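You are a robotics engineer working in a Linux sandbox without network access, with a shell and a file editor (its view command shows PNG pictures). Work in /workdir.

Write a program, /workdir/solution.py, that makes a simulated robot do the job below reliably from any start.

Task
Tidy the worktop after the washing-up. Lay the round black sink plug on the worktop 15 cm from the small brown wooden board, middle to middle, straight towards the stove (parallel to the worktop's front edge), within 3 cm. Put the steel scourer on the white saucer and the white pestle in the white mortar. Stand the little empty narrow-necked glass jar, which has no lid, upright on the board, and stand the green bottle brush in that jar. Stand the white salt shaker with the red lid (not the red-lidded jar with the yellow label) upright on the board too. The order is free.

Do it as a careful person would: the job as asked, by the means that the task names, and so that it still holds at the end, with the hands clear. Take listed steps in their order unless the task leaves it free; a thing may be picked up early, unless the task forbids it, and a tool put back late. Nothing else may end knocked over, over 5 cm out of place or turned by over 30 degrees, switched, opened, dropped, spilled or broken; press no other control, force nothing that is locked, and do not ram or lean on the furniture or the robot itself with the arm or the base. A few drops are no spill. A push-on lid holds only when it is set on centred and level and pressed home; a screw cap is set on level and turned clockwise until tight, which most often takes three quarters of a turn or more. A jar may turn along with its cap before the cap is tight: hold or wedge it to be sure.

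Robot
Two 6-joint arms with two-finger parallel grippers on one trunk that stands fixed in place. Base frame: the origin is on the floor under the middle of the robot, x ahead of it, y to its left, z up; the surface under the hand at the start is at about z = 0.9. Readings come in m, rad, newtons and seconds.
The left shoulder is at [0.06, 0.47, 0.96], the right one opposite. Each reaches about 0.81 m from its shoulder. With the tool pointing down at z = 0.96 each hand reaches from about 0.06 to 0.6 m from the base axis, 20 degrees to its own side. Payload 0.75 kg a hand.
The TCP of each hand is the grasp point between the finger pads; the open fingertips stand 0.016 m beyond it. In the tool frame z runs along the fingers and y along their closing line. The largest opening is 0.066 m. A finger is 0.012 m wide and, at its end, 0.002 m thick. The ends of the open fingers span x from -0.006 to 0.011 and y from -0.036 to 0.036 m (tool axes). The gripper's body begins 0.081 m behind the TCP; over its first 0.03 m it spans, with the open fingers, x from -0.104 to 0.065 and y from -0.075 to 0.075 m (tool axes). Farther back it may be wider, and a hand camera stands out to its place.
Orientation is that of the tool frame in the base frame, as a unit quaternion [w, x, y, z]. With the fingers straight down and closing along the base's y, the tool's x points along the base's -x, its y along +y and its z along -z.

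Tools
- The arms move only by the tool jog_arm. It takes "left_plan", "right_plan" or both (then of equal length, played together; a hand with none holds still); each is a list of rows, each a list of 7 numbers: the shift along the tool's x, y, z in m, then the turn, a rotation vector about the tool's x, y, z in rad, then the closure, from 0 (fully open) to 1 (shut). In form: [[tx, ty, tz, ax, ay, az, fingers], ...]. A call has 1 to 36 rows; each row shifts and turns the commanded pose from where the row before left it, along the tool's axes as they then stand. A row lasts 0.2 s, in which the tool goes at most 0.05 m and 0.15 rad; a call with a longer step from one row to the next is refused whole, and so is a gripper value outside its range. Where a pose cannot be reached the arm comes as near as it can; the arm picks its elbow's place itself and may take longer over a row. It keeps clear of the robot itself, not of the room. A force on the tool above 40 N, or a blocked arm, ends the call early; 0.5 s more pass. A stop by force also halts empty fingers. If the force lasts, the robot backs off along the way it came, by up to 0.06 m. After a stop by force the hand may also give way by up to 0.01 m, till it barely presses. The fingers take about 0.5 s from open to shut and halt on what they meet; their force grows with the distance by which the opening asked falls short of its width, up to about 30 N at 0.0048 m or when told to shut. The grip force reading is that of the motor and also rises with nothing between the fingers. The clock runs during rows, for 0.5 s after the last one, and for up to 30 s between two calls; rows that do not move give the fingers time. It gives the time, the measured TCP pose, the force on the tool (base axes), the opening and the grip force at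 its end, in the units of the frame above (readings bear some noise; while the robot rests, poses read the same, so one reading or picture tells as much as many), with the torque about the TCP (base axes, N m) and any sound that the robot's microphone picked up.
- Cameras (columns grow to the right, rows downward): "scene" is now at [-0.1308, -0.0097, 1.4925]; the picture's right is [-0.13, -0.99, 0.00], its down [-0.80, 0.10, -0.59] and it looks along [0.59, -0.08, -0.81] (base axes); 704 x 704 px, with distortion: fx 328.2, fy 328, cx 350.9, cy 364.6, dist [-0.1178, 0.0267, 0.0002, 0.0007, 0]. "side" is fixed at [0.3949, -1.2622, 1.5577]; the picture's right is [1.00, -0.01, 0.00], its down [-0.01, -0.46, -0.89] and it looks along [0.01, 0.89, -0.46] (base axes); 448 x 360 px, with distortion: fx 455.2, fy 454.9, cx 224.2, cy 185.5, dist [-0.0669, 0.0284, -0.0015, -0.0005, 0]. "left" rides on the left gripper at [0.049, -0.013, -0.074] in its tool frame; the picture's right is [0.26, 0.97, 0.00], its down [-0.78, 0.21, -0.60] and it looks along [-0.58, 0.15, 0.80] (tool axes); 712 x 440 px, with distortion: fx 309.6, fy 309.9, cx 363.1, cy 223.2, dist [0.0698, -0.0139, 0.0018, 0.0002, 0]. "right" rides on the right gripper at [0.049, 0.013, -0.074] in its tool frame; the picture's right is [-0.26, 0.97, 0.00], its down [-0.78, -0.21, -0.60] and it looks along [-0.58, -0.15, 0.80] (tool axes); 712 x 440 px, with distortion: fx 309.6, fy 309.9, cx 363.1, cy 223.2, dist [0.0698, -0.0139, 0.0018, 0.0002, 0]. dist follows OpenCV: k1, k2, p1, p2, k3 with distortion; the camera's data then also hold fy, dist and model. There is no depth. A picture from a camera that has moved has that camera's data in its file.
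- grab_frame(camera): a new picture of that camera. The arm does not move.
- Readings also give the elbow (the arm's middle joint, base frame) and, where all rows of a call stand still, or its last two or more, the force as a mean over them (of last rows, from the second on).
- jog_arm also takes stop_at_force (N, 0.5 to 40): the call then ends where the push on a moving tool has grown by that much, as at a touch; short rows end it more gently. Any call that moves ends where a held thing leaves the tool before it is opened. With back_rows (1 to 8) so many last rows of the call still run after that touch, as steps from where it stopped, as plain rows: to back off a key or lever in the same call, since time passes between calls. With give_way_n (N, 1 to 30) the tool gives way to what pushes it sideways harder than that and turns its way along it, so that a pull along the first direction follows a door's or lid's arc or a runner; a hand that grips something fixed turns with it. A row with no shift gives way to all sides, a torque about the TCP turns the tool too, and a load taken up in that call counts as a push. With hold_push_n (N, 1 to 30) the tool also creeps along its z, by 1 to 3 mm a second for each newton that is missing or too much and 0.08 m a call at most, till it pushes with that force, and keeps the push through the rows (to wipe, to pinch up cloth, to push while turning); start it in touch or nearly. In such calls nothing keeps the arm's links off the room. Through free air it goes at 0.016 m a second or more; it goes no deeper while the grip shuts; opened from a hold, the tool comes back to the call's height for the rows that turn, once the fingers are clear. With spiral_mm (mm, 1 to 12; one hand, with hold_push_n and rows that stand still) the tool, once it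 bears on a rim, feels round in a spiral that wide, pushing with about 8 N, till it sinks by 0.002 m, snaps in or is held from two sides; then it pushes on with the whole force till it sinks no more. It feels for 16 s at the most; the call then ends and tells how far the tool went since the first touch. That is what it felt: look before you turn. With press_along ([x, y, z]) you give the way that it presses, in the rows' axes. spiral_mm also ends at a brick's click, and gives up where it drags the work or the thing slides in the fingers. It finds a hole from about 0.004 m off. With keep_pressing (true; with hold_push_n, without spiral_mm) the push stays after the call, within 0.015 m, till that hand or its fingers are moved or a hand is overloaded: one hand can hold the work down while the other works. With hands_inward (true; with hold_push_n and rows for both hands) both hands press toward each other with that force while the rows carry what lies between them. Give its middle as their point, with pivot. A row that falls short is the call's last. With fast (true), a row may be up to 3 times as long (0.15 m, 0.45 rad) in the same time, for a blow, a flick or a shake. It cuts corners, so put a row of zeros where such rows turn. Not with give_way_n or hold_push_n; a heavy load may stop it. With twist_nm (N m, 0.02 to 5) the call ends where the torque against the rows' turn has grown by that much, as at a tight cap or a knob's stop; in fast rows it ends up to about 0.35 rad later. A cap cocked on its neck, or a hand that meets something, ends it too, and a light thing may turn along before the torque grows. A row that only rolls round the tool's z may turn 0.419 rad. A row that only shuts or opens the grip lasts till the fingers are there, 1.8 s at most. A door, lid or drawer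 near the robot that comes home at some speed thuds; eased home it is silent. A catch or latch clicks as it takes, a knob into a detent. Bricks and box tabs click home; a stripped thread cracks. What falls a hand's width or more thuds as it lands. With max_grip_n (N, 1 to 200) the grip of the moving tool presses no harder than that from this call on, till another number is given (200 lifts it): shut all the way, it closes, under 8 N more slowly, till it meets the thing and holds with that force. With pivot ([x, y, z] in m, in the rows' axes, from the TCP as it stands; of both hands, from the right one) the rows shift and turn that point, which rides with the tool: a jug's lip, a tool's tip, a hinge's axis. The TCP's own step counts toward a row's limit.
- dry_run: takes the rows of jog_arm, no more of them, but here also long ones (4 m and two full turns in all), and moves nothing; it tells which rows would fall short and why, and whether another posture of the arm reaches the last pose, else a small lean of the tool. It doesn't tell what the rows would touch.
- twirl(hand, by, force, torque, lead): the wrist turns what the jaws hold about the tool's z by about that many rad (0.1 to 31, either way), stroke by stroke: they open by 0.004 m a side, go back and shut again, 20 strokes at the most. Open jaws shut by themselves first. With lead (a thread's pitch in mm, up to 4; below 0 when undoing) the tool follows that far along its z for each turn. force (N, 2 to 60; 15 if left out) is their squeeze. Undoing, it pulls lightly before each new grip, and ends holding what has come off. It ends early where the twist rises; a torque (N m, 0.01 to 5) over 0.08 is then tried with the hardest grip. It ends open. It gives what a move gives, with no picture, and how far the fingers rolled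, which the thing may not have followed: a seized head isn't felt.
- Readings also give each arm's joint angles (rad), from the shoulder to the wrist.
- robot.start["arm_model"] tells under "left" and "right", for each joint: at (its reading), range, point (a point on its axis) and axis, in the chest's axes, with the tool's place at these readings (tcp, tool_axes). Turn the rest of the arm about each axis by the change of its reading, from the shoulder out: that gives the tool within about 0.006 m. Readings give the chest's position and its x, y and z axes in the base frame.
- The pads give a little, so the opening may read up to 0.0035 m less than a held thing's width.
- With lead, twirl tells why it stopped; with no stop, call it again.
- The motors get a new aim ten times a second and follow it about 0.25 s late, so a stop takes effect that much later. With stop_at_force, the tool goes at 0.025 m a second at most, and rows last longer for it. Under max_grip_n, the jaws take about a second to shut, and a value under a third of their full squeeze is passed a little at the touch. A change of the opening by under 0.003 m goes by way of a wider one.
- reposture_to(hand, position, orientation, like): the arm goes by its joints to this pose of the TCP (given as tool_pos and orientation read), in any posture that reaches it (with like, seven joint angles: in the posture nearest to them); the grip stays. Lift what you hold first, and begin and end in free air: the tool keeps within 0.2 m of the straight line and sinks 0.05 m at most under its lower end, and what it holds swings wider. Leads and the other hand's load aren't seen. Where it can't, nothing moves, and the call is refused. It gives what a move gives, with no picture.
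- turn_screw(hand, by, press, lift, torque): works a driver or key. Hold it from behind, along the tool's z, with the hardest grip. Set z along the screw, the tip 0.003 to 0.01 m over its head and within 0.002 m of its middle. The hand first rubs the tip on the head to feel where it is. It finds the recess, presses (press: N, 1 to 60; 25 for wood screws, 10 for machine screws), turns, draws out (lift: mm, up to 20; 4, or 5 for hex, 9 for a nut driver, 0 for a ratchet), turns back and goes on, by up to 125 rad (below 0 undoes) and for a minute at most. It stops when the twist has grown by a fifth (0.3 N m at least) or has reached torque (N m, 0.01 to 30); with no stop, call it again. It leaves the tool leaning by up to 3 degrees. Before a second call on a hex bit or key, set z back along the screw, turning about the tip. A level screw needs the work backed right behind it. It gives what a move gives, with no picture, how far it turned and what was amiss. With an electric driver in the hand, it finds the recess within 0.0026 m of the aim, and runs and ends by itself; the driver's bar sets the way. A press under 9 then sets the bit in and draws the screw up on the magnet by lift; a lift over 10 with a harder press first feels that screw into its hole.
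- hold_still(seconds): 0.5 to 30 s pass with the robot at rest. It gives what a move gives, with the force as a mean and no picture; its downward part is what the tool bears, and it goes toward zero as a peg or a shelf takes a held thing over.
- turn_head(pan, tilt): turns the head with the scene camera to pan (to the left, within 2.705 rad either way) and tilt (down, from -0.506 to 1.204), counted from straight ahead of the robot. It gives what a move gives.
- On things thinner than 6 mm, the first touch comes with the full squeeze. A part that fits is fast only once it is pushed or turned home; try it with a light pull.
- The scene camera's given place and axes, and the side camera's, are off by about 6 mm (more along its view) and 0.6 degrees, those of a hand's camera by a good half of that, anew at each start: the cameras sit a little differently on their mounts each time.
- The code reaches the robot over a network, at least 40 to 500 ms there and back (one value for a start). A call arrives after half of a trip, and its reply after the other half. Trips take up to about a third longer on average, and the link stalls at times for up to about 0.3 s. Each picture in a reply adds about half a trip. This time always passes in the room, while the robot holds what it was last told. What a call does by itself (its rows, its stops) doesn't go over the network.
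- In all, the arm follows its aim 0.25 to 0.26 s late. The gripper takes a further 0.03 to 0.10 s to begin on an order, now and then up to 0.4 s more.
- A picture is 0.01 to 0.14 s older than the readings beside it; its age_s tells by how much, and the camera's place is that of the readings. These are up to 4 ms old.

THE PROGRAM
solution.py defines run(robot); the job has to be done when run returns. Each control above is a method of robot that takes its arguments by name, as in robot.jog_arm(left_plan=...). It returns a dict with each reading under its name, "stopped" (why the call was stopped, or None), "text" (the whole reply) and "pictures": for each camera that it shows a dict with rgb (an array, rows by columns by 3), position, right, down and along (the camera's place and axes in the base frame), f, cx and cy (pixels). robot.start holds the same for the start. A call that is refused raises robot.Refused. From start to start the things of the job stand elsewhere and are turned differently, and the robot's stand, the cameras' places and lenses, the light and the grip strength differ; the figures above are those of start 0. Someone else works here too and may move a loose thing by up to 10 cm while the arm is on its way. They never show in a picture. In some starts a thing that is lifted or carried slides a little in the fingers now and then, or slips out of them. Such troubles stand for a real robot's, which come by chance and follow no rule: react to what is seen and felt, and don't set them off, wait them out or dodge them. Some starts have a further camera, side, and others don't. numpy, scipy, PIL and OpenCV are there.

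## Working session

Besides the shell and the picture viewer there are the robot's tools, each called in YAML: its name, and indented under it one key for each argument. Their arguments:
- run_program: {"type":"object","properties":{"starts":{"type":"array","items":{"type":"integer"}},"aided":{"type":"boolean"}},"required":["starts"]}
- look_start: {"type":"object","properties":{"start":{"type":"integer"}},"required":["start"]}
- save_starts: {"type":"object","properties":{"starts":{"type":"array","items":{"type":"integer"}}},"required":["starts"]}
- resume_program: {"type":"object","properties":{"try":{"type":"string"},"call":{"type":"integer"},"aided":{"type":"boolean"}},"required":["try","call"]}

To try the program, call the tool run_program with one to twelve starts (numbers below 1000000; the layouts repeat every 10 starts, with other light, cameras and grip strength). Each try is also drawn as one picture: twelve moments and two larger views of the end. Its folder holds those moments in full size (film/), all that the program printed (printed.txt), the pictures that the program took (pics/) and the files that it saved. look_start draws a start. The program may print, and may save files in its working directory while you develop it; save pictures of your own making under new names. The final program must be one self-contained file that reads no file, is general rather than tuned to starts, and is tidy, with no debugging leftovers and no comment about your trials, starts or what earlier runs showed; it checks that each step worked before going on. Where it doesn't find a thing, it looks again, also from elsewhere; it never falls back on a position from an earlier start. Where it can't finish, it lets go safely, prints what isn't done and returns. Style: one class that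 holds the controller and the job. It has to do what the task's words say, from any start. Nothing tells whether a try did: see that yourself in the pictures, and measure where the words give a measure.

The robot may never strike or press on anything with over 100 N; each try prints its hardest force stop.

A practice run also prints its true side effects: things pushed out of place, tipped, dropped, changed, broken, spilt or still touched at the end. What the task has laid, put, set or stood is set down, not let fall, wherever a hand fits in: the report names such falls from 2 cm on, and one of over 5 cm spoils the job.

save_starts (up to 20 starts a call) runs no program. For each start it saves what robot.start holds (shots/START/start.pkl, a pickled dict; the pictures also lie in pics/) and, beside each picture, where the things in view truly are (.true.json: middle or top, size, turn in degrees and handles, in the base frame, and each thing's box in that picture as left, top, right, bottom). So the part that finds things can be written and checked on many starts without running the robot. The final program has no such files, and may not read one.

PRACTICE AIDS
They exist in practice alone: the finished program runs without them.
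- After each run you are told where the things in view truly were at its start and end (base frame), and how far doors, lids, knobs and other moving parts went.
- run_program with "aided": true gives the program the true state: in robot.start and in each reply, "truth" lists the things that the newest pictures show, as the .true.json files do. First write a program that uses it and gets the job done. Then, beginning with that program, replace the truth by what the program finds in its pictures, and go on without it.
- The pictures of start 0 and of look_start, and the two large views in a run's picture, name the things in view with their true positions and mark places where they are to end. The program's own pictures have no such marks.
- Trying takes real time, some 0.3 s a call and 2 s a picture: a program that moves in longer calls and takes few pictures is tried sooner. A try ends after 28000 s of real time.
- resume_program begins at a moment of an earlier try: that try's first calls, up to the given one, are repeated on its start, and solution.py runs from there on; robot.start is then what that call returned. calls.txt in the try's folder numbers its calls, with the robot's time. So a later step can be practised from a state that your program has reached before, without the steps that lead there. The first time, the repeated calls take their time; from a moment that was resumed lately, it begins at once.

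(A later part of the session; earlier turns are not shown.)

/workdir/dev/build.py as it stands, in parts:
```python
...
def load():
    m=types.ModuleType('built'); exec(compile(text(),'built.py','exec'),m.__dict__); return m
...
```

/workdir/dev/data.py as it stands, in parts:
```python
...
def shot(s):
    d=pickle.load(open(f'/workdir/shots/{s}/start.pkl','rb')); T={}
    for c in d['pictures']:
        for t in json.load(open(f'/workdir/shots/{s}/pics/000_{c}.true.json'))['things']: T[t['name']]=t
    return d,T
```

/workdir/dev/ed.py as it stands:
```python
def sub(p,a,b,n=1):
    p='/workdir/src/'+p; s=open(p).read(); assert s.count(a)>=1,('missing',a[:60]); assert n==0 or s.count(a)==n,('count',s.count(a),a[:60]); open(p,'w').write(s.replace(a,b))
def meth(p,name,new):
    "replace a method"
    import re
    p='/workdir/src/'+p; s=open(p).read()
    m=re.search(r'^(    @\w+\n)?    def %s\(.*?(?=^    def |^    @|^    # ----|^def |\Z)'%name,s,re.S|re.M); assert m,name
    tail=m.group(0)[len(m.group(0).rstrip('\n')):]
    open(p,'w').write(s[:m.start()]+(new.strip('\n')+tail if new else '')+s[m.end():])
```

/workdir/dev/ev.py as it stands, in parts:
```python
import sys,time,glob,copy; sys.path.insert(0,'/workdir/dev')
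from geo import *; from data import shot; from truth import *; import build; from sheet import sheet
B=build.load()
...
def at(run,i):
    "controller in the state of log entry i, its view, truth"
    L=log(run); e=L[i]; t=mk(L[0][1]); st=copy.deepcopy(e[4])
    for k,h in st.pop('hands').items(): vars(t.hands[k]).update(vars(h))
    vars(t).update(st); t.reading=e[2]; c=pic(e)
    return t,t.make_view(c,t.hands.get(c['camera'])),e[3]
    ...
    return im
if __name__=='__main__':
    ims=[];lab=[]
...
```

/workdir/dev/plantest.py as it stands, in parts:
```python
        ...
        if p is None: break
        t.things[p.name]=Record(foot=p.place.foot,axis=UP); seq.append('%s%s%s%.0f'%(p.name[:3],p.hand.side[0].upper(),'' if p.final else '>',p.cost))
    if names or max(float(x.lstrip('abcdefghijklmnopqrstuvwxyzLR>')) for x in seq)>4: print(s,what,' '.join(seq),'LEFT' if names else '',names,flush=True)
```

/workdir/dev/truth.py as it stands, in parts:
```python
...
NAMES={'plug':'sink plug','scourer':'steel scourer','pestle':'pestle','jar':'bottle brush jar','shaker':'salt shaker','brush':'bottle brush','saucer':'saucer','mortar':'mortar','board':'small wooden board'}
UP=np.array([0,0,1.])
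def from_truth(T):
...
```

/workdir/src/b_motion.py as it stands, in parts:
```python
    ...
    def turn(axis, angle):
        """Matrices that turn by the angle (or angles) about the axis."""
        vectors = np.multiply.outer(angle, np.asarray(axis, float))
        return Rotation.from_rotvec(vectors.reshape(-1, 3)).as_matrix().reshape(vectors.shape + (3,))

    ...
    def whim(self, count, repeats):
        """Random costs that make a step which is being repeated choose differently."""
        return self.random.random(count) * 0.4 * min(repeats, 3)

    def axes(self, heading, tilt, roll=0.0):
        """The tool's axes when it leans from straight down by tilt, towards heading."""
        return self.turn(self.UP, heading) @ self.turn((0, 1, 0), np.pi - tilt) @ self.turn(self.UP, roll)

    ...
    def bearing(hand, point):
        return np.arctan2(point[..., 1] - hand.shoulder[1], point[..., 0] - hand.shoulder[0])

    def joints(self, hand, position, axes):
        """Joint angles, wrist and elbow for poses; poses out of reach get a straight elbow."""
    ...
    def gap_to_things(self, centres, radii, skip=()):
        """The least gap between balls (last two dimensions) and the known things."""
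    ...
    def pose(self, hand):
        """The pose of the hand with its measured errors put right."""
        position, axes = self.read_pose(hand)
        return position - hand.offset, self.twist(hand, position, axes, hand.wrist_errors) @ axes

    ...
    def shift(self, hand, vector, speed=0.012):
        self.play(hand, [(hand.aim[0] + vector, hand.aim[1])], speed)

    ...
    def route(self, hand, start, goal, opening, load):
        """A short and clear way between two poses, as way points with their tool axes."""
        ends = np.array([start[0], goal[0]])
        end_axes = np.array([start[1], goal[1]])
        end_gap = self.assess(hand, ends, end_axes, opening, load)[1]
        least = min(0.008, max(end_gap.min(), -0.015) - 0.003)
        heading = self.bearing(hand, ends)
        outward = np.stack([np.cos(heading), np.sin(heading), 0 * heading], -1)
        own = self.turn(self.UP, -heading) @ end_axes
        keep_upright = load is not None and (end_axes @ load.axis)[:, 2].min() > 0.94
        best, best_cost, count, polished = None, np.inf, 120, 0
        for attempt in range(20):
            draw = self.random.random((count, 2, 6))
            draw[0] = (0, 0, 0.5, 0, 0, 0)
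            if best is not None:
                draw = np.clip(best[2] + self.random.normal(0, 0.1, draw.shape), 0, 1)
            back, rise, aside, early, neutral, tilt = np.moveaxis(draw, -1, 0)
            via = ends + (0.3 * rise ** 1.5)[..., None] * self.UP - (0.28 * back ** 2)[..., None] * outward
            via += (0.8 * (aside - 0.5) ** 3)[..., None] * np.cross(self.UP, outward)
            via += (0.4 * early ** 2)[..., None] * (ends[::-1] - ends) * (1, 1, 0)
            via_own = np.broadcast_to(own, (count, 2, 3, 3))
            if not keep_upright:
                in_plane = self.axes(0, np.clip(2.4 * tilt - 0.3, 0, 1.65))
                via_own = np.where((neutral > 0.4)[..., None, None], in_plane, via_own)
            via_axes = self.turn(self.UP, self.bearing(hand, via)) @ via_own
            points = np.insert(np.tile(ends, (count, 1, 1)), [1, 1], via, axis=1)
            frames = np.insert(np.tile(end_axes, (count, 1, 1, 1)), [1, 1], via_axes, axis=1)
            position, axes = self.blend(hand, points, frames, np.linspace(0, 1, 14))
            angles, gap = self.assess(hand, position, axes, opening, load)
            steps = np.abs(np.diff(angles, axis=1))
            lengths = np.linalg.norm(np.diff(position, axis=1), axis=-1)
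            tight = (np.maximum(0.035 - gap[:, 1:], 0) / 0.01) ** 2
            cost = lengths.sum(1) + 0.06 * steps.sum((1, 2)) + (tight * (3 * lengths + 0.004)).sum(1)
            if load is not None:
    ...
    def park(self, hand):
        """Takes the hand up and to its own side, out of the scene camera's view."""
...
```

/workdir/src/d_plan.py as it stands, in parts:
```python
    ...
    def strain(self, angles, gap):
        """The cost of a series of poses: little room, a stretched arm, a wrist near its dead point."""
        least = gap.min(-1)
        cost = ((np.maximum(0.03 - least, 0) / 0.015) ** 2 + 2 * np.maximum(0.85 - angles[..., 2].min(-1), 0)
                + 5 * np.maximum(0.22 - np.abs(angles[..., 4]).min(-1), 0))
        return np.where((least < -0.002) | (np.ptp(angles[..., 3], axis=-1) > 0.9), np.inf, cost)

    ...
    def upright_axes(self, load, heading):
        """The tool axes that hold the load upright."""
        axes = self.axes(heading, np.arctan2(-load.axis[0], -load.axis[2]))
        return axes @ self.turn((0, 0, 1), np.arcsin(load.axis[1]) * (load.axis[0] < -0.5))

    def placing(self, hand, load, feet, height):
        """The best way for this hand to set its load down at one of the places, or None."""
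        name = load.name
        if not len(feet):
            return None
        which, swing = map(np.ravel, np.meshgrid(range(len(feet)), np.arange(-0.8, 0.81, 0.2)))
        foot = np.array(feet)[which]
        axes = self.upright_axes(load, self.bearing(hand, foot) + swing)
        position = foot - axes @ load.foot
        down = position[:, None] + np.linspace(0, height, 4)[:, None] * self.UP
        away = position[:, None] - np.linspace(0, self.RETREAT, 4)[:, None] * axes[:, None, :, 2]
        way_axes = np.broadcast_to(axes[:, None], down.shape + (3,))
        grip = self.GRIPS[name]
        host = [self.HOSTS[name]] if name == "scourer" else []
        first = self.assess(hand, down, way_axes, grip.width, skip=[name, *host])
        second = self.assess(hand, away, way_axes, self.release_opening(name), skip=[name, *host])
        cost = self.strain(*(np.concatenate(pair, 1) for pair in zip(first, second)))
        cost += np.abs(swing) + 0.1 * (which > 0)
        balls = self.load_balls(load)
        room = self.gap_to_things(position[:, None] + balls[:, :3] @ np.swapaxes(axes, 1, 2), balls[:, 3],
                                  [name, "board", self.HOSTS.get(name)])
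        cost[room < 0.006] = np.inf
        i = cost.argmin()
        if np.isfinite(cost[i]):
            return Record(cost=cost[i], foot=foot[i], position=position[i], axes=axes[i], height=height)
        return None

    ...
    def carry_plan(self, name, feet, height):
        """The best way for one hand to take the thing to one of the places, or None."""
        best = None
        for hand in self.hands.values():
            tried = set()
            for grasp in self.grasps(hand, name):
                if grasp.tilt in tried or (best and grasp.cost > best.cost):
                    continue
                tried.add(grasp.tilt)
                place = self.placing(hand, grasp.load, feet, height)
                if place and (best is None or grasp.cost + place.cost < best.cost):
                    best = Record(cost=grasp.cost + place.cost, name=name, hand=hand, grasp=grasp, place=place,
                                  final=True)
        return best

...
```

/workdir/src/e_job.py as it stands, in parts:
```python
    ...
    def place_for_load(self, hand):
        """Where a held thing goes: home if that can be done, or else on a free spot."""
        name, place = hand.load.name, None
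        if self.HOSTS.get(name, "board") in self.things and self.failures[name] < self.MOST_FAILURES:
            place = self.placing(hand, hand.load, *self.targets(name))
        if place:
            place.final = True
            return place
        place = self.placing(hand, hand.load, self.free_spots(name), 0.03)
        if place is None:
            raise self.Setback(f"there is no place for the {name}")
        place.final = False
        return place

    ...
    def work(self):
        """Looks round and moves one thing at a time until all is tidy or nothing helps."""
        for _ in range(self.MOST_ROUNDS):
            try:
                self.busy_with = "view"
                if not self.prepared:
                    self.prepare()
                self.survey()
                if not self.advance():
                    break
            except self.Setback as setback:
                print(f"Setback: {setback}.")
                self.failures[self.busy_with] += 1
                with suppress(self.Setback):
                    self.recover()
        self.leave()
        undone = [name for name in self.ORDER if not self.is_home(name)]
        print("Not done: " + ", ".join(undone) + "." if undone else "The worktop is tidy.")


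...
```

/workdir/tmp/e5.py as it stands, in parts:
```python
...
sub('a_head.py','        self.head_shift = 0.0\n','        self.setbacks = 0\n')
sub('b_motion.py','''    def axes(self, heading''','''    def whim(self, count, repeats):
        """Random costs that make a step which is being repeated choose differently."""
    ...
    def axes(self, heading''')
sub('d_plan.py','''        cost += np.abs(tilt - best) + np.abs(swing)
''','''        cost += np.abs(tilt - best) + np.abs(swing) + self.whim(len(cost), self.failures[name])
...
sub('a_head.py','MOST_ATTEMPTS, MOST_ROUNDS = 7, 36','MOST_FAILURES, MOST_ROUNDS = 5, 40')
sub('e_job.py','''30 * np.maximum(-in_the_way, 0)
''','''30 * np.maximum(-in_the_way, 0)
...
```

```bash
cd /workdir; cat dev/truth.py; cat > dev/simplan.py <<'E'
# the whole job's planning and routing without robot or pictures
from ev import *
import io,contextlib
class S(B.Tidier):
    def read_pose(s,h):
        return h.aim if hasattr(h,'aim') else super().read_pose(h)
    def width(s,h): return s.GRIPS[s.gr].width if h.closure==1 else (1-h.closure)*0.066
    def call(s,c,**k): return {'stopped':None}
    def play(s,h,poses,speed,**o): h.aim=poses[-1]
    def swing(s,h,p,a):
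        h.aim=(p,a)
        if h.load: s.seq.append('~')
    def prepare(s): s.prepared=True
    def survey(s):
        for h in s.hands.values():
            if not h.load: s.park(h)
    def examine(s,h,n,r):
        if r>.02: s.things[n].foot=s.things[n].foot+s.rng.normal(0,.003,3)*[1,1,0]
    def check_place(s,h): pass
    def sight_brush(s,*a): pass
    def touch_down(s,h,d,most): s.shift(h,d*0.012)
    def pick(s,h,n,g): s.gr=n; s.seq.append(' %s%s%.0f'%(n[:3],h.side[0].upper(),g.cost)); super().pick(h,n,g)
    def put(s,h,p): s.seq.append('%s%.0f'%('+' if p.final else '>',p.cost)); super().put(h,p)
    def recover(s): s.seq.append('!'); super().recover()
def case(seed,k,move=True):
    rng=np.random.default_rng([seed,k]); s=k%10; T={}
    for j in range(s,40,10): d,U=shot(j); T.update(U)
    t=S(Record(start=d)); t.rng=rng; t.seq=[]; t.things,t.front=from_truth(T); what=''
    for th in t.things.values(): th.score=1
    for _ in range(200 if move else 0):
        n=rng.choice(list(NAMES)); a=rng.uniform(0,6.28); m=rng.uniform(.05,.1)*np.array([np.cos(a),np.sin(a),0]); th=t.things[n]; f=th.foot+m
        r=.085 if n=='board' else np.max(t.PROFILES[n],axis=0)[0]
        P=f+(np.linspace(0,.19,8)[:,None]*th.axis if n=='brush' else 0*m[None])+.005*UP
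        if t.gap_to_things(P[None],r,[n])[0]>.005 and t.front+r<P[:,0].min() and P[:,0].max()<t.front+.47-r+.02 and f[1]<t.things['kettle'].foot[1]+.84-r: th.foot=f; what='%s %s'%(n,(m*1000).round()[:2]); break
    off=rng.normal(0,.008,3)*[1,1,0]; t.front+=off[0]
    for th in t.things.values(): th.foot=th.foot+off+rng.normal(0,.003,3)*[1,1,0]
    return t,s,what
if __name__=='__main__':
    for k in range(int(sys.argv[2]),int(sys.argv[3])):
        t,s,what=case(int(sys.argv[1]),k,k%20>=10); o=io.StringIO(); t0=time.process_time()
        with contextlib.redirect_stdout(o): t.work()
        L=o.getvalue().strip().split('\n')
        print(k,what,''.join(t.seq),'| %.0fs'%(time.process_time()-t0),sorted(set(L)-{'The worktop is tidy.'}) or '',flush=True)
E
cd dev; export OMP_NUM_THREADS=1 OPENBLAS_NUM_THREADS=1; (timeout 500 python3 simplan.py 1 0 40 > ../tmp/q1.txt 2>&1 &  timeout 500 python3 simplan.py 2 0 40 > ../tmp/q2.txt 2>&1; wait); cat ../tmp/q1.txt ../tmp/q2.txt
```

```text
import numpy as np
from types import SimpleNamespace as Record
NAMES={'plug':'sink plug','scourer':'steel scourer','pestle':'pestle','jar':'bottle brush jar','shaker':'salt shaker','brush':'bottle brush','saucer':'saucer','mortar':'mortar','board':'small wooden board'}
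UP=np.array([0,0,1.])
def from_truth(T):
    o={}
    for k,n in NAMES.items():
        t=T.get(n)
        if not t: continue
        c=np.array(t['centre']); h=t['size'][2]
        ax=UP
        if k in('brush','pestle','jar','shaker') and t['tilt']>45:
            y=np.radians(t['yaw']); ax=np.array([np.sin(y),-np.cos(y),0])
        o[k]=Record(foot=c-ax*h/2,axis=ax,tilt=t['tilt'],yaw=t['yaw'])
        if k=='brush' and t['tilt']>45: o[k].foot[2]=.9045
        if k=='board':
            y=np.radians(t['yaw']+90); o[k].long_side=np.array([np.cos(y),np.sin(y),0])
    w=T.get('worktop beside the sink')
    if w:
        w=np.array(w['top']); o['kettle']=Record(foot=w+[.088,-.465,0],axis=UP); o['spice jar']=Record(foot=w+[.30,-.015,0],axis=UP)
    return o,w[0]-.15
0   scoL0+0 pluR0+0 pesR2>0 pesL0+0 shaR0+0 jarR0+0 bruR1+0~ | 11s 
1   scoL0+0 pluR0+0 pesL0+0 shaL0+0 jarL0+0 bruR1+0~ | 10s 
2   scoL0+0 pluR0+0 pesL0+0 jarL0+0 shaL1+0 bruR1+0~ | 10s 
3   scoL0+0 pluL0+0 pesL0+0 jarL0+0 shaL4+1 bruR1+0~ | 10s 
4   scoL0+0 pluR0+0 pesL0+0 jarR0+0 shaR2+1 bruR1+0~ | 10s 
5   scoL0+0 pluL0+0 pesL0+0 shaL1+0 jarL0+0 bruR1+0~ | 9s 
6   scoL0+0 pluR1+0 pesL0+0 shaL0+0 jarR0+0 bruR1+0~ | 9s 
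7   scoL0+0 pluL0+0 pesL0+0 shaL1+0 jarR0+0 bruR1+0~ | 9s 
8   scoL0+0 pluR0+0 pesL0+0 shaL0+0 jarL0+0 bruR1+0~ | 9s 
9   scoL0+0 pluR0+0 pesL0+0 shaL0+0 jarR0+0 bruR1+0~ | 10s 
10 scourer [27. 61.]  scoL0+0 pluR0+0 pesR2>0 pesL0+0 shaR0+0 jarR0+0 bruR1+0~ | 11s 
11 jar [-36. -36.]  scoL0+0 pluR0+0 pesL0+0 shaL0+0 jarL0+0 bruR1+0~ | 10s 
12 mortar [-52.   4.]  scoL0+0 pluR0+0 pesL0+0 jarL0+0 shaL2+0~ bruR1+0~ | 10s 
13 pestle [ 48. -28.]  scoL0+0 pluL0+0 pesL0+0 jarL0+0 shaL3+1 bruR1+0~ | 9s 
14 mortar [  8. -75.]  scoL0+0 pluR0+0 pesL0+0 jarR0+0 shaR1+1 bruR1+0~ | 9s 
15 board [ 89. -14.]  scoL0+0 pluR1+0 pesL0+0 shaL1+0 jarL0+0 bruR1+0~ | 9s 
16 brush [-36. -60.]  scoL0+0 pluR1+0 pesL0+0 shaL0+0 jarR0+0 bruR0+0~ | 9s 
17 mortar [-43. -58.]  scoL1+0 pluL0+1 pesL0+0 shaL2+0 jarR0+0 bruR1+0~ | 9s 
18 plug [-48. -69.]  scoL0+0 pluR0+0 pesL0+0 shaL0+0 jarL1+0 bruR1+0~ | 10s 
19 scourer [ 45. -74.]  scoL1+0 pluR0+0 pesL0+0 shaL0+0 jarR0+0 bruR1+0~ | 9s 
20   scoL0+0 pluR0+0 pesR2>0 pesL0+0 shaR0+0 jarR0+0 bruR1+0~ | 11s 
21   scoL0+0 pluR0+0 pesL0+0 shaL0+0 jarL0+0 bruR1+0~ | 9s 
22   scoL0+0 pluR0+0 pesL0+0 jarL0+0 shaL2+1 bruR1+0~ | 10s 
23   scoL0+0 pluL0+0 pesL0+0 jarL0+0 shaL2+1 bruR1+0~ | 10s 
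24   scoL0+0 pluR0+0 pesL0+0 jarR0+0 shaR2+1 bruR1+0~ | 9s 
25   scoL0+0 pluL0+0 pesL0+0 shaL0+0 jarL0+0 bruR1+0~ | 9s 
26   scoL0+0 pluR1+0 pesL0+0 shaL0+0 jarR1+0 bruR2+0~ | 9s 
27   scoL0+0 pluL0+1 pesL0+0 shaL0+0 jarR0+0 bruR1+0~ | 9s 
28   scoL0+0 pluR0+0 pesL0+0 shaL0+0 jarL1+0 bruR1+0~ | 10s 
29   scoL0+0 pluR0+0 pesL0+0 shaL0+0 jarR0+0 bruR1+0~ | 9s 
30 pestle [49. 30.]  scoL0+0 pluR0+0 shaR1+0 pesR1>0 pesL0+0 jarR0+0 bruR1+0~ | 11s 
31 jar [48. 26.]  scoL0+0 pluR0+0 pesL0+0 shaL0+0 jarL0+0 bruR1+0~ | 9s 
32 brush [-49. -56.]  scoL0+0 pluR0+0 pesL0+0 jarL0+0 shaR2+1~ bruR0+0~ | 12s 
33 jar [-43.  69.]  scoL0+0 pluL0+0 pesL0+0 jarL0+0 shaL2+1 bruR1+0~ | 9s 
34 brush [-10.  65.]  scoL0+0 pesL0+0 jarR0+0 shaR3+1 bruR0+0~ pluR1+0 | 13s 
35 shaker [-60. -62.]  scoL0+0 pluL0+0 pesL0+0 shaL0+0 jarL0+0 bruR1+0~ | 9s 
36 scourer [-52.  30.]  scoL1+0 pluR1+0 pesL0+0 shaL0+0 jarR1+0 bruR1+0~ | 9s 
37 scourer [-51. -41.]  scoL0+0 pluL0+0 pesL0+0 shaL1+0 jarR0+0 bruR1+0~ | 9s 
38 pestle [ 98. -18.]  scoL0+0 pluR0+0 pesL1+0 shaL0+0 jarL0+0 bruR1+0~ | 9s 
39 mortar [ -5. -54.]  scoL0+0 pluR0+0 pesL0+0 shaL0+0 jarR0+0 bruR1+0~ | 9s 
0   scoL0+0 pluR0+0 pesR1>0 pesL0+0 shaR0+0 jarR0+0 bruR1+0~ | 11s 
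1   scoL0+0 pluR0+0 pesL0+0 shaL0+0 jarL0+0 bruR1+0~ | 9s 
2   scoL0+0 pluR0+0 pesL0+0 jarL0+0 shaL2+1 bruR1+0~ | 10s 
3   scoL1+0 pluL0+0 pesL0+0 jarL0+0 shaL3+1 bruR1+0~ | 9s 
4   scoL0+0 pluR0+0 pesL0+0 jarR0+0 shaR1+1 bruR1+0~ | 9s 
5   scoL0+0 pluL0+0 pesL0+0 shaL1+0 jarL0+0 bruR1+0~ | 8s 
6   scoL0+0 pluR0+0 pesL0+0 shaL0+0 jarR0+0 bruR1+0~ | 9s 
7   scoL0+0 pluL0+0 pesL0+0 shaL1+0 jarR0+0 bruR1+0~ | 9s 
8   scoL0+0 pluR0+0 pesL0+0 shaL0+0 jarL0+0 bruR1+0~ | 9s 
9   scoL0+0 pluR0+0 pesL0+0 shaL0+0 jarR0+0 bruR1+0~ | 9s 
10 mortar [ 52. -36.]  scoL0+0 pluR0+0 pesR2>0 pesL0+0 shaR0+0 jarR0+0 bruR1+0~ | 11s 
11 shaker [15. 64.]  scoL0+0 pluR0+0 pesL0+0 shaL0+0 jarL0+0 bruR1+0~ | 9s 
12 mortar [ 36. -75.]  scoL0+0 pluR0+0 pesL1+0 jarL0+0 shaL1+1 bruR1+0~ | 10s 
13 mortar [36. 65.]  scoL0+0 pluL0+0 pesL0+0 jarL0+0 shaL4+1 bruR1+0~ | 9s 
14 mortar [-22. -82.]  scoL0+0 pluR0+0 pesL0+0 jarR0+0 shaR5+3~ bruR1+0~ | 12s 
15 pestle [-33.  74.]  scoL0+0 pluL0+0 pesL0+0 shaL1+0 jarL0+0 bruR1+0~ | 9s 
16 pestle [-50.  25.]  scoL1+0 pluR1+0 pesL0+0 shaL0+0 jarR1+0 bruR1+0~ | 9s 
17 scourer [-50.   5.]  scoL1+0 pluL0+1 pesL0+0 shaL0+0 jarR0+0 bruR1+0~ | 9s 
18 jar [-43.  77.]  scoL0+0 pluR0+0 pesL1+0 shaL0+0 jarL0+0 bruR1+0~ | 10s 
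19 jar [ 71. -57.]  scoL0+0 pluR0+0 pesL0+0 shaL0+0 jarR0+0 bruR1+0~ | 10s 
20   scoL0+0 pluR0+0 pesR2>0 pesL0+0 shaR0+0 jarR0+0 bruR1+0~ | 11s 
21   scoL0+0 pluR0+0 pesL0+0 shaL0+0 jarL0+0 bruR1+0~ | 9s 
22   scoL0+0 pluR0+0 pesL0+0 jarL0+0 shaL2+0 bruR1+0~ | 10s 
23   scoL0+0 pluL0+0 pesL0+0 jarL0+0 shaL3+1 bruR1+0~ | 9s 
24   scoL0+0 pluR0+0 pesL0+0 jarR0+0 shaR2+1 bruR1+0~ | 10s 
25   scoL0+0 pluL0+0 pesL0+0 shaL0+0 jarL0+0 bruR1+0~ | 9s 
26   scoL0+0 pluR1+0 pesL0+0 shaL0+0 jarR1+0 bruR1+0~ | 9s 
27   scoL0+0 pluL0+0 pesL0+0 shaL2+0 jarR0+0 bruR1+0~ | 9s 
28   scoL0+0 pluR0+0 pesL0+0 shaL0+0 jarL1+0 bruR1+0~ | 9s 
29   scoL0+0 pluR0+0 pesL0+0 shaL0+0 jarR0+0 bruR1+0~ | 9s 
30 jar [-98.  15.]  scoL0+0 pluR0+0 pesR1>0 pesL0+0 shaR1+0 jarR5+0 bruR1+0~ | 11s 
31 plug [-21.  51.]  scoL0+0 pluR0+0 pesL0+0 shaL0+0 jarL0+0 bruR1+0~ | 9s 
32 brush [-33. -84.]  scoL0+0 pluR0+0 pesL0+0 jarL0+0 shaL2+1 bruR1+0~ | 10s 
33 board [ 50. -15.]  scoL0+0 pluL0+0 pesL0+0 jarL0+0 shaL5+1 bruR1+0~ | 10s 
34 board [ 59. -34.]  scoL0+0 pluR0+0 pesL0+0 jarR0+0 shaR3+1 bruR1+0~ | 10s 
35 jar [17. 90.]  scoL0+0 pluL0+0 pesL0+0 shaL1+0 jarL1+0 bruR1+0~ | 9s 
36 plug [12. 59.]  scoL0+0 pluL0>0 pluR0+0 pesL0+0 shaL0+0 jarR1+0 bruR1+0~ | 11s 
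37 board [  1. -77.]  scoL0+0 pesL0+0 shaL1+0 jarL2+0 bruR1+0~ pluL0>0 pluR1+0 | 13s 
38 shaker [-35. -73.]  scoL0+0 pluR0+0 pesL0+0 shaL0+0 jarL0+0 bruR1+0~ | 9s 
39 mortar [ 53. -54.]  scoL0+0 pluR0+0 pesL0+0 shaL0+0 jarR0+0 bruR1+0~ | 9s 
```

```bash
cd /workdir/dev; cat > /tmp/e.py <<'E'
import sys; sys.path.insert(0,'/workdir/dev')
from ed import *
sub('b_motion.py','''            via_own = np.broadcast_to(own, (count, 2, 3, 3))
            if not keep_upright:
                in_plane = self.axes(0, np.clip(2.4 * tilt - 0.3, 0, 1.65))
                via_own = np.where((neutral > 0.4)[..., None, None], in_plane, via_own)
            via_axes = self.turn(self.UP, self.bearing(hand, via)) @ via_own
''','''            in_plane = unswung if keep_upright else self.axes(0, np.clip(2.4 * tilt - 0.3, 0, 1.65))
            via_own = np.where((neutral > 0.4)[..., None, None], in_plane, own)
            via_axes = self.turn(self.UP, self.bearing(hand, via)) @ via_own
''')
sub('b_motion.py','''        keep_upright = load is not None''','''        unswung = self.turn(self.UP, np.arctan2(own[:, 0, 1], own[:, 1, 1])) @ own
        keep_upright = load is not None''')
sub('d_plan.py','''        """The cost of a series of poses: little room, a stretched arm, a wrist near its dead point."""
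        least = gap.min(-1)
        cost = ((np.maximum(0.03 - least, 0) / 0.015) ** 2 + 2 * np.maximum(0.85 - angles[..., 2].min(-1), 0)
                + 5 * np.maximum(0.22 - np.abs(angles[..., 4]).min(-1), 0))
''','''        """The cost of a series of poses: little room, a stretched arm, a wrist twisted or near its dead point."""
        least = gap.min(-1)
        cost = ((np.maximum(0.03 - least, 0) / 0.015) ** 2 + 2 * np.maximum(0.85 - angles[..., 2].min(-1), 0)
                + 3 * np.maximum(np.abs(angles[..., 3]).max(-1) - 1.05, 0)
                + 5 * np.maximum(0.22 - np.abs(angles[..., 4]).min(-1), 0))
''')
sub('d_plan.py','''    def placing(self, hand, load, feet, height):
        """The best way for this hand to set its load down at one of the places, or None."""''','''    def placing(self, hand, start, load, feet, height):
        """The best way for this hand, coming from a pose, to set its load down at one of the places, or None."""''')
sub('d_plan.py','''        cost += np.abs(swing) + 0.1 * (which > 0)
''','''        cost += np.abs(swing) + 0.1 * (which > 0) + self.whim(len(cost), self.failures[name])
        cost += 0.8 * (first[0][:, -1, 4] * self.joints(hand, *start)[0][4] < 0)
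''')
sub('d_plan.py','place = self.placing(hand, grasp.load, feet, height)','place = self.placing(hand, (grasp.position, grasp.axes), grasp.load, feet, height)')
sub('e_job.py','self.placing(hand, hand.load, ','self.placing(hand, self.pose(hand), hand.load, ',2)
E
python3 /tmp/e.py; cat > t30.py <<'E'
from ev import *
t,v,T=at('011_start12',38)
h=t.hands['right']; t.failures.clear()
for sw in (0,):
  pl=t.place_for_load(h)
  pos=pl.foot-pl.axes@h.load.foot+pl.height*UP
  print(pl.cost,t.joints(h,pos,pl.axes)[0].round(2))
  r=t.route(h,t.pose(h),(pos,pl.axes),t.width(h),h.load); print(r[0].round(3))
for swing in (-.4,-.2,0,.2,.4):
  ax=t.upright_axes(h.load,t.bearing(h,pl.foot)+swing); pos=pl.foot-ax@h.load.foot+.03*UP
  try: r=t.route(h,t.pose(h),(pos,ax),t.width(h),h.load); print(swing,t.joints(h,pos,ax)[0].round(2),r[0][1:3].round(3).tolist())
  except t.Setback as e: print(swing,t.joints(h,pos,ax)[0].round(2),e)
E
python3 t30.py
```

```text
1.4939148728946716 [ 0.92  0.1   2.06 -0.   -0.11  0.02]
[[ 0.622  0.005  0.975]
 [ 0.563 -0.02   1.058]
 [ 0.43  -0.072  1.038]
 [ 0.373 -0.062  0.99 ]]
-0.4 [ 1.11  0.16  1.98  1.57 -0.51 -1.24] there is no clear way for the right arm
-0.2 [ 1.02  0.12  2.04  1.28 -0.28 -1.11] [[0.529, -0.067, 1.047], [0.447, -0.111, 0.99]]
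0 [ 0.92  0.1   2.06 -0.   -0.11  0.02] [[0.558, -0.05, 1.007], [0.444, -0.073, 1.01]]
0.2 [ 0.82  0.12  2.04 -1.28 -0.28  1.14] [[0.561, -0.043, 0.987], [0.341, -0.218, 1.019]]
0.4 [ 0.73  0.16  1.98 -1.57 -0.51  1.28] there is no clear way for the right arm
```

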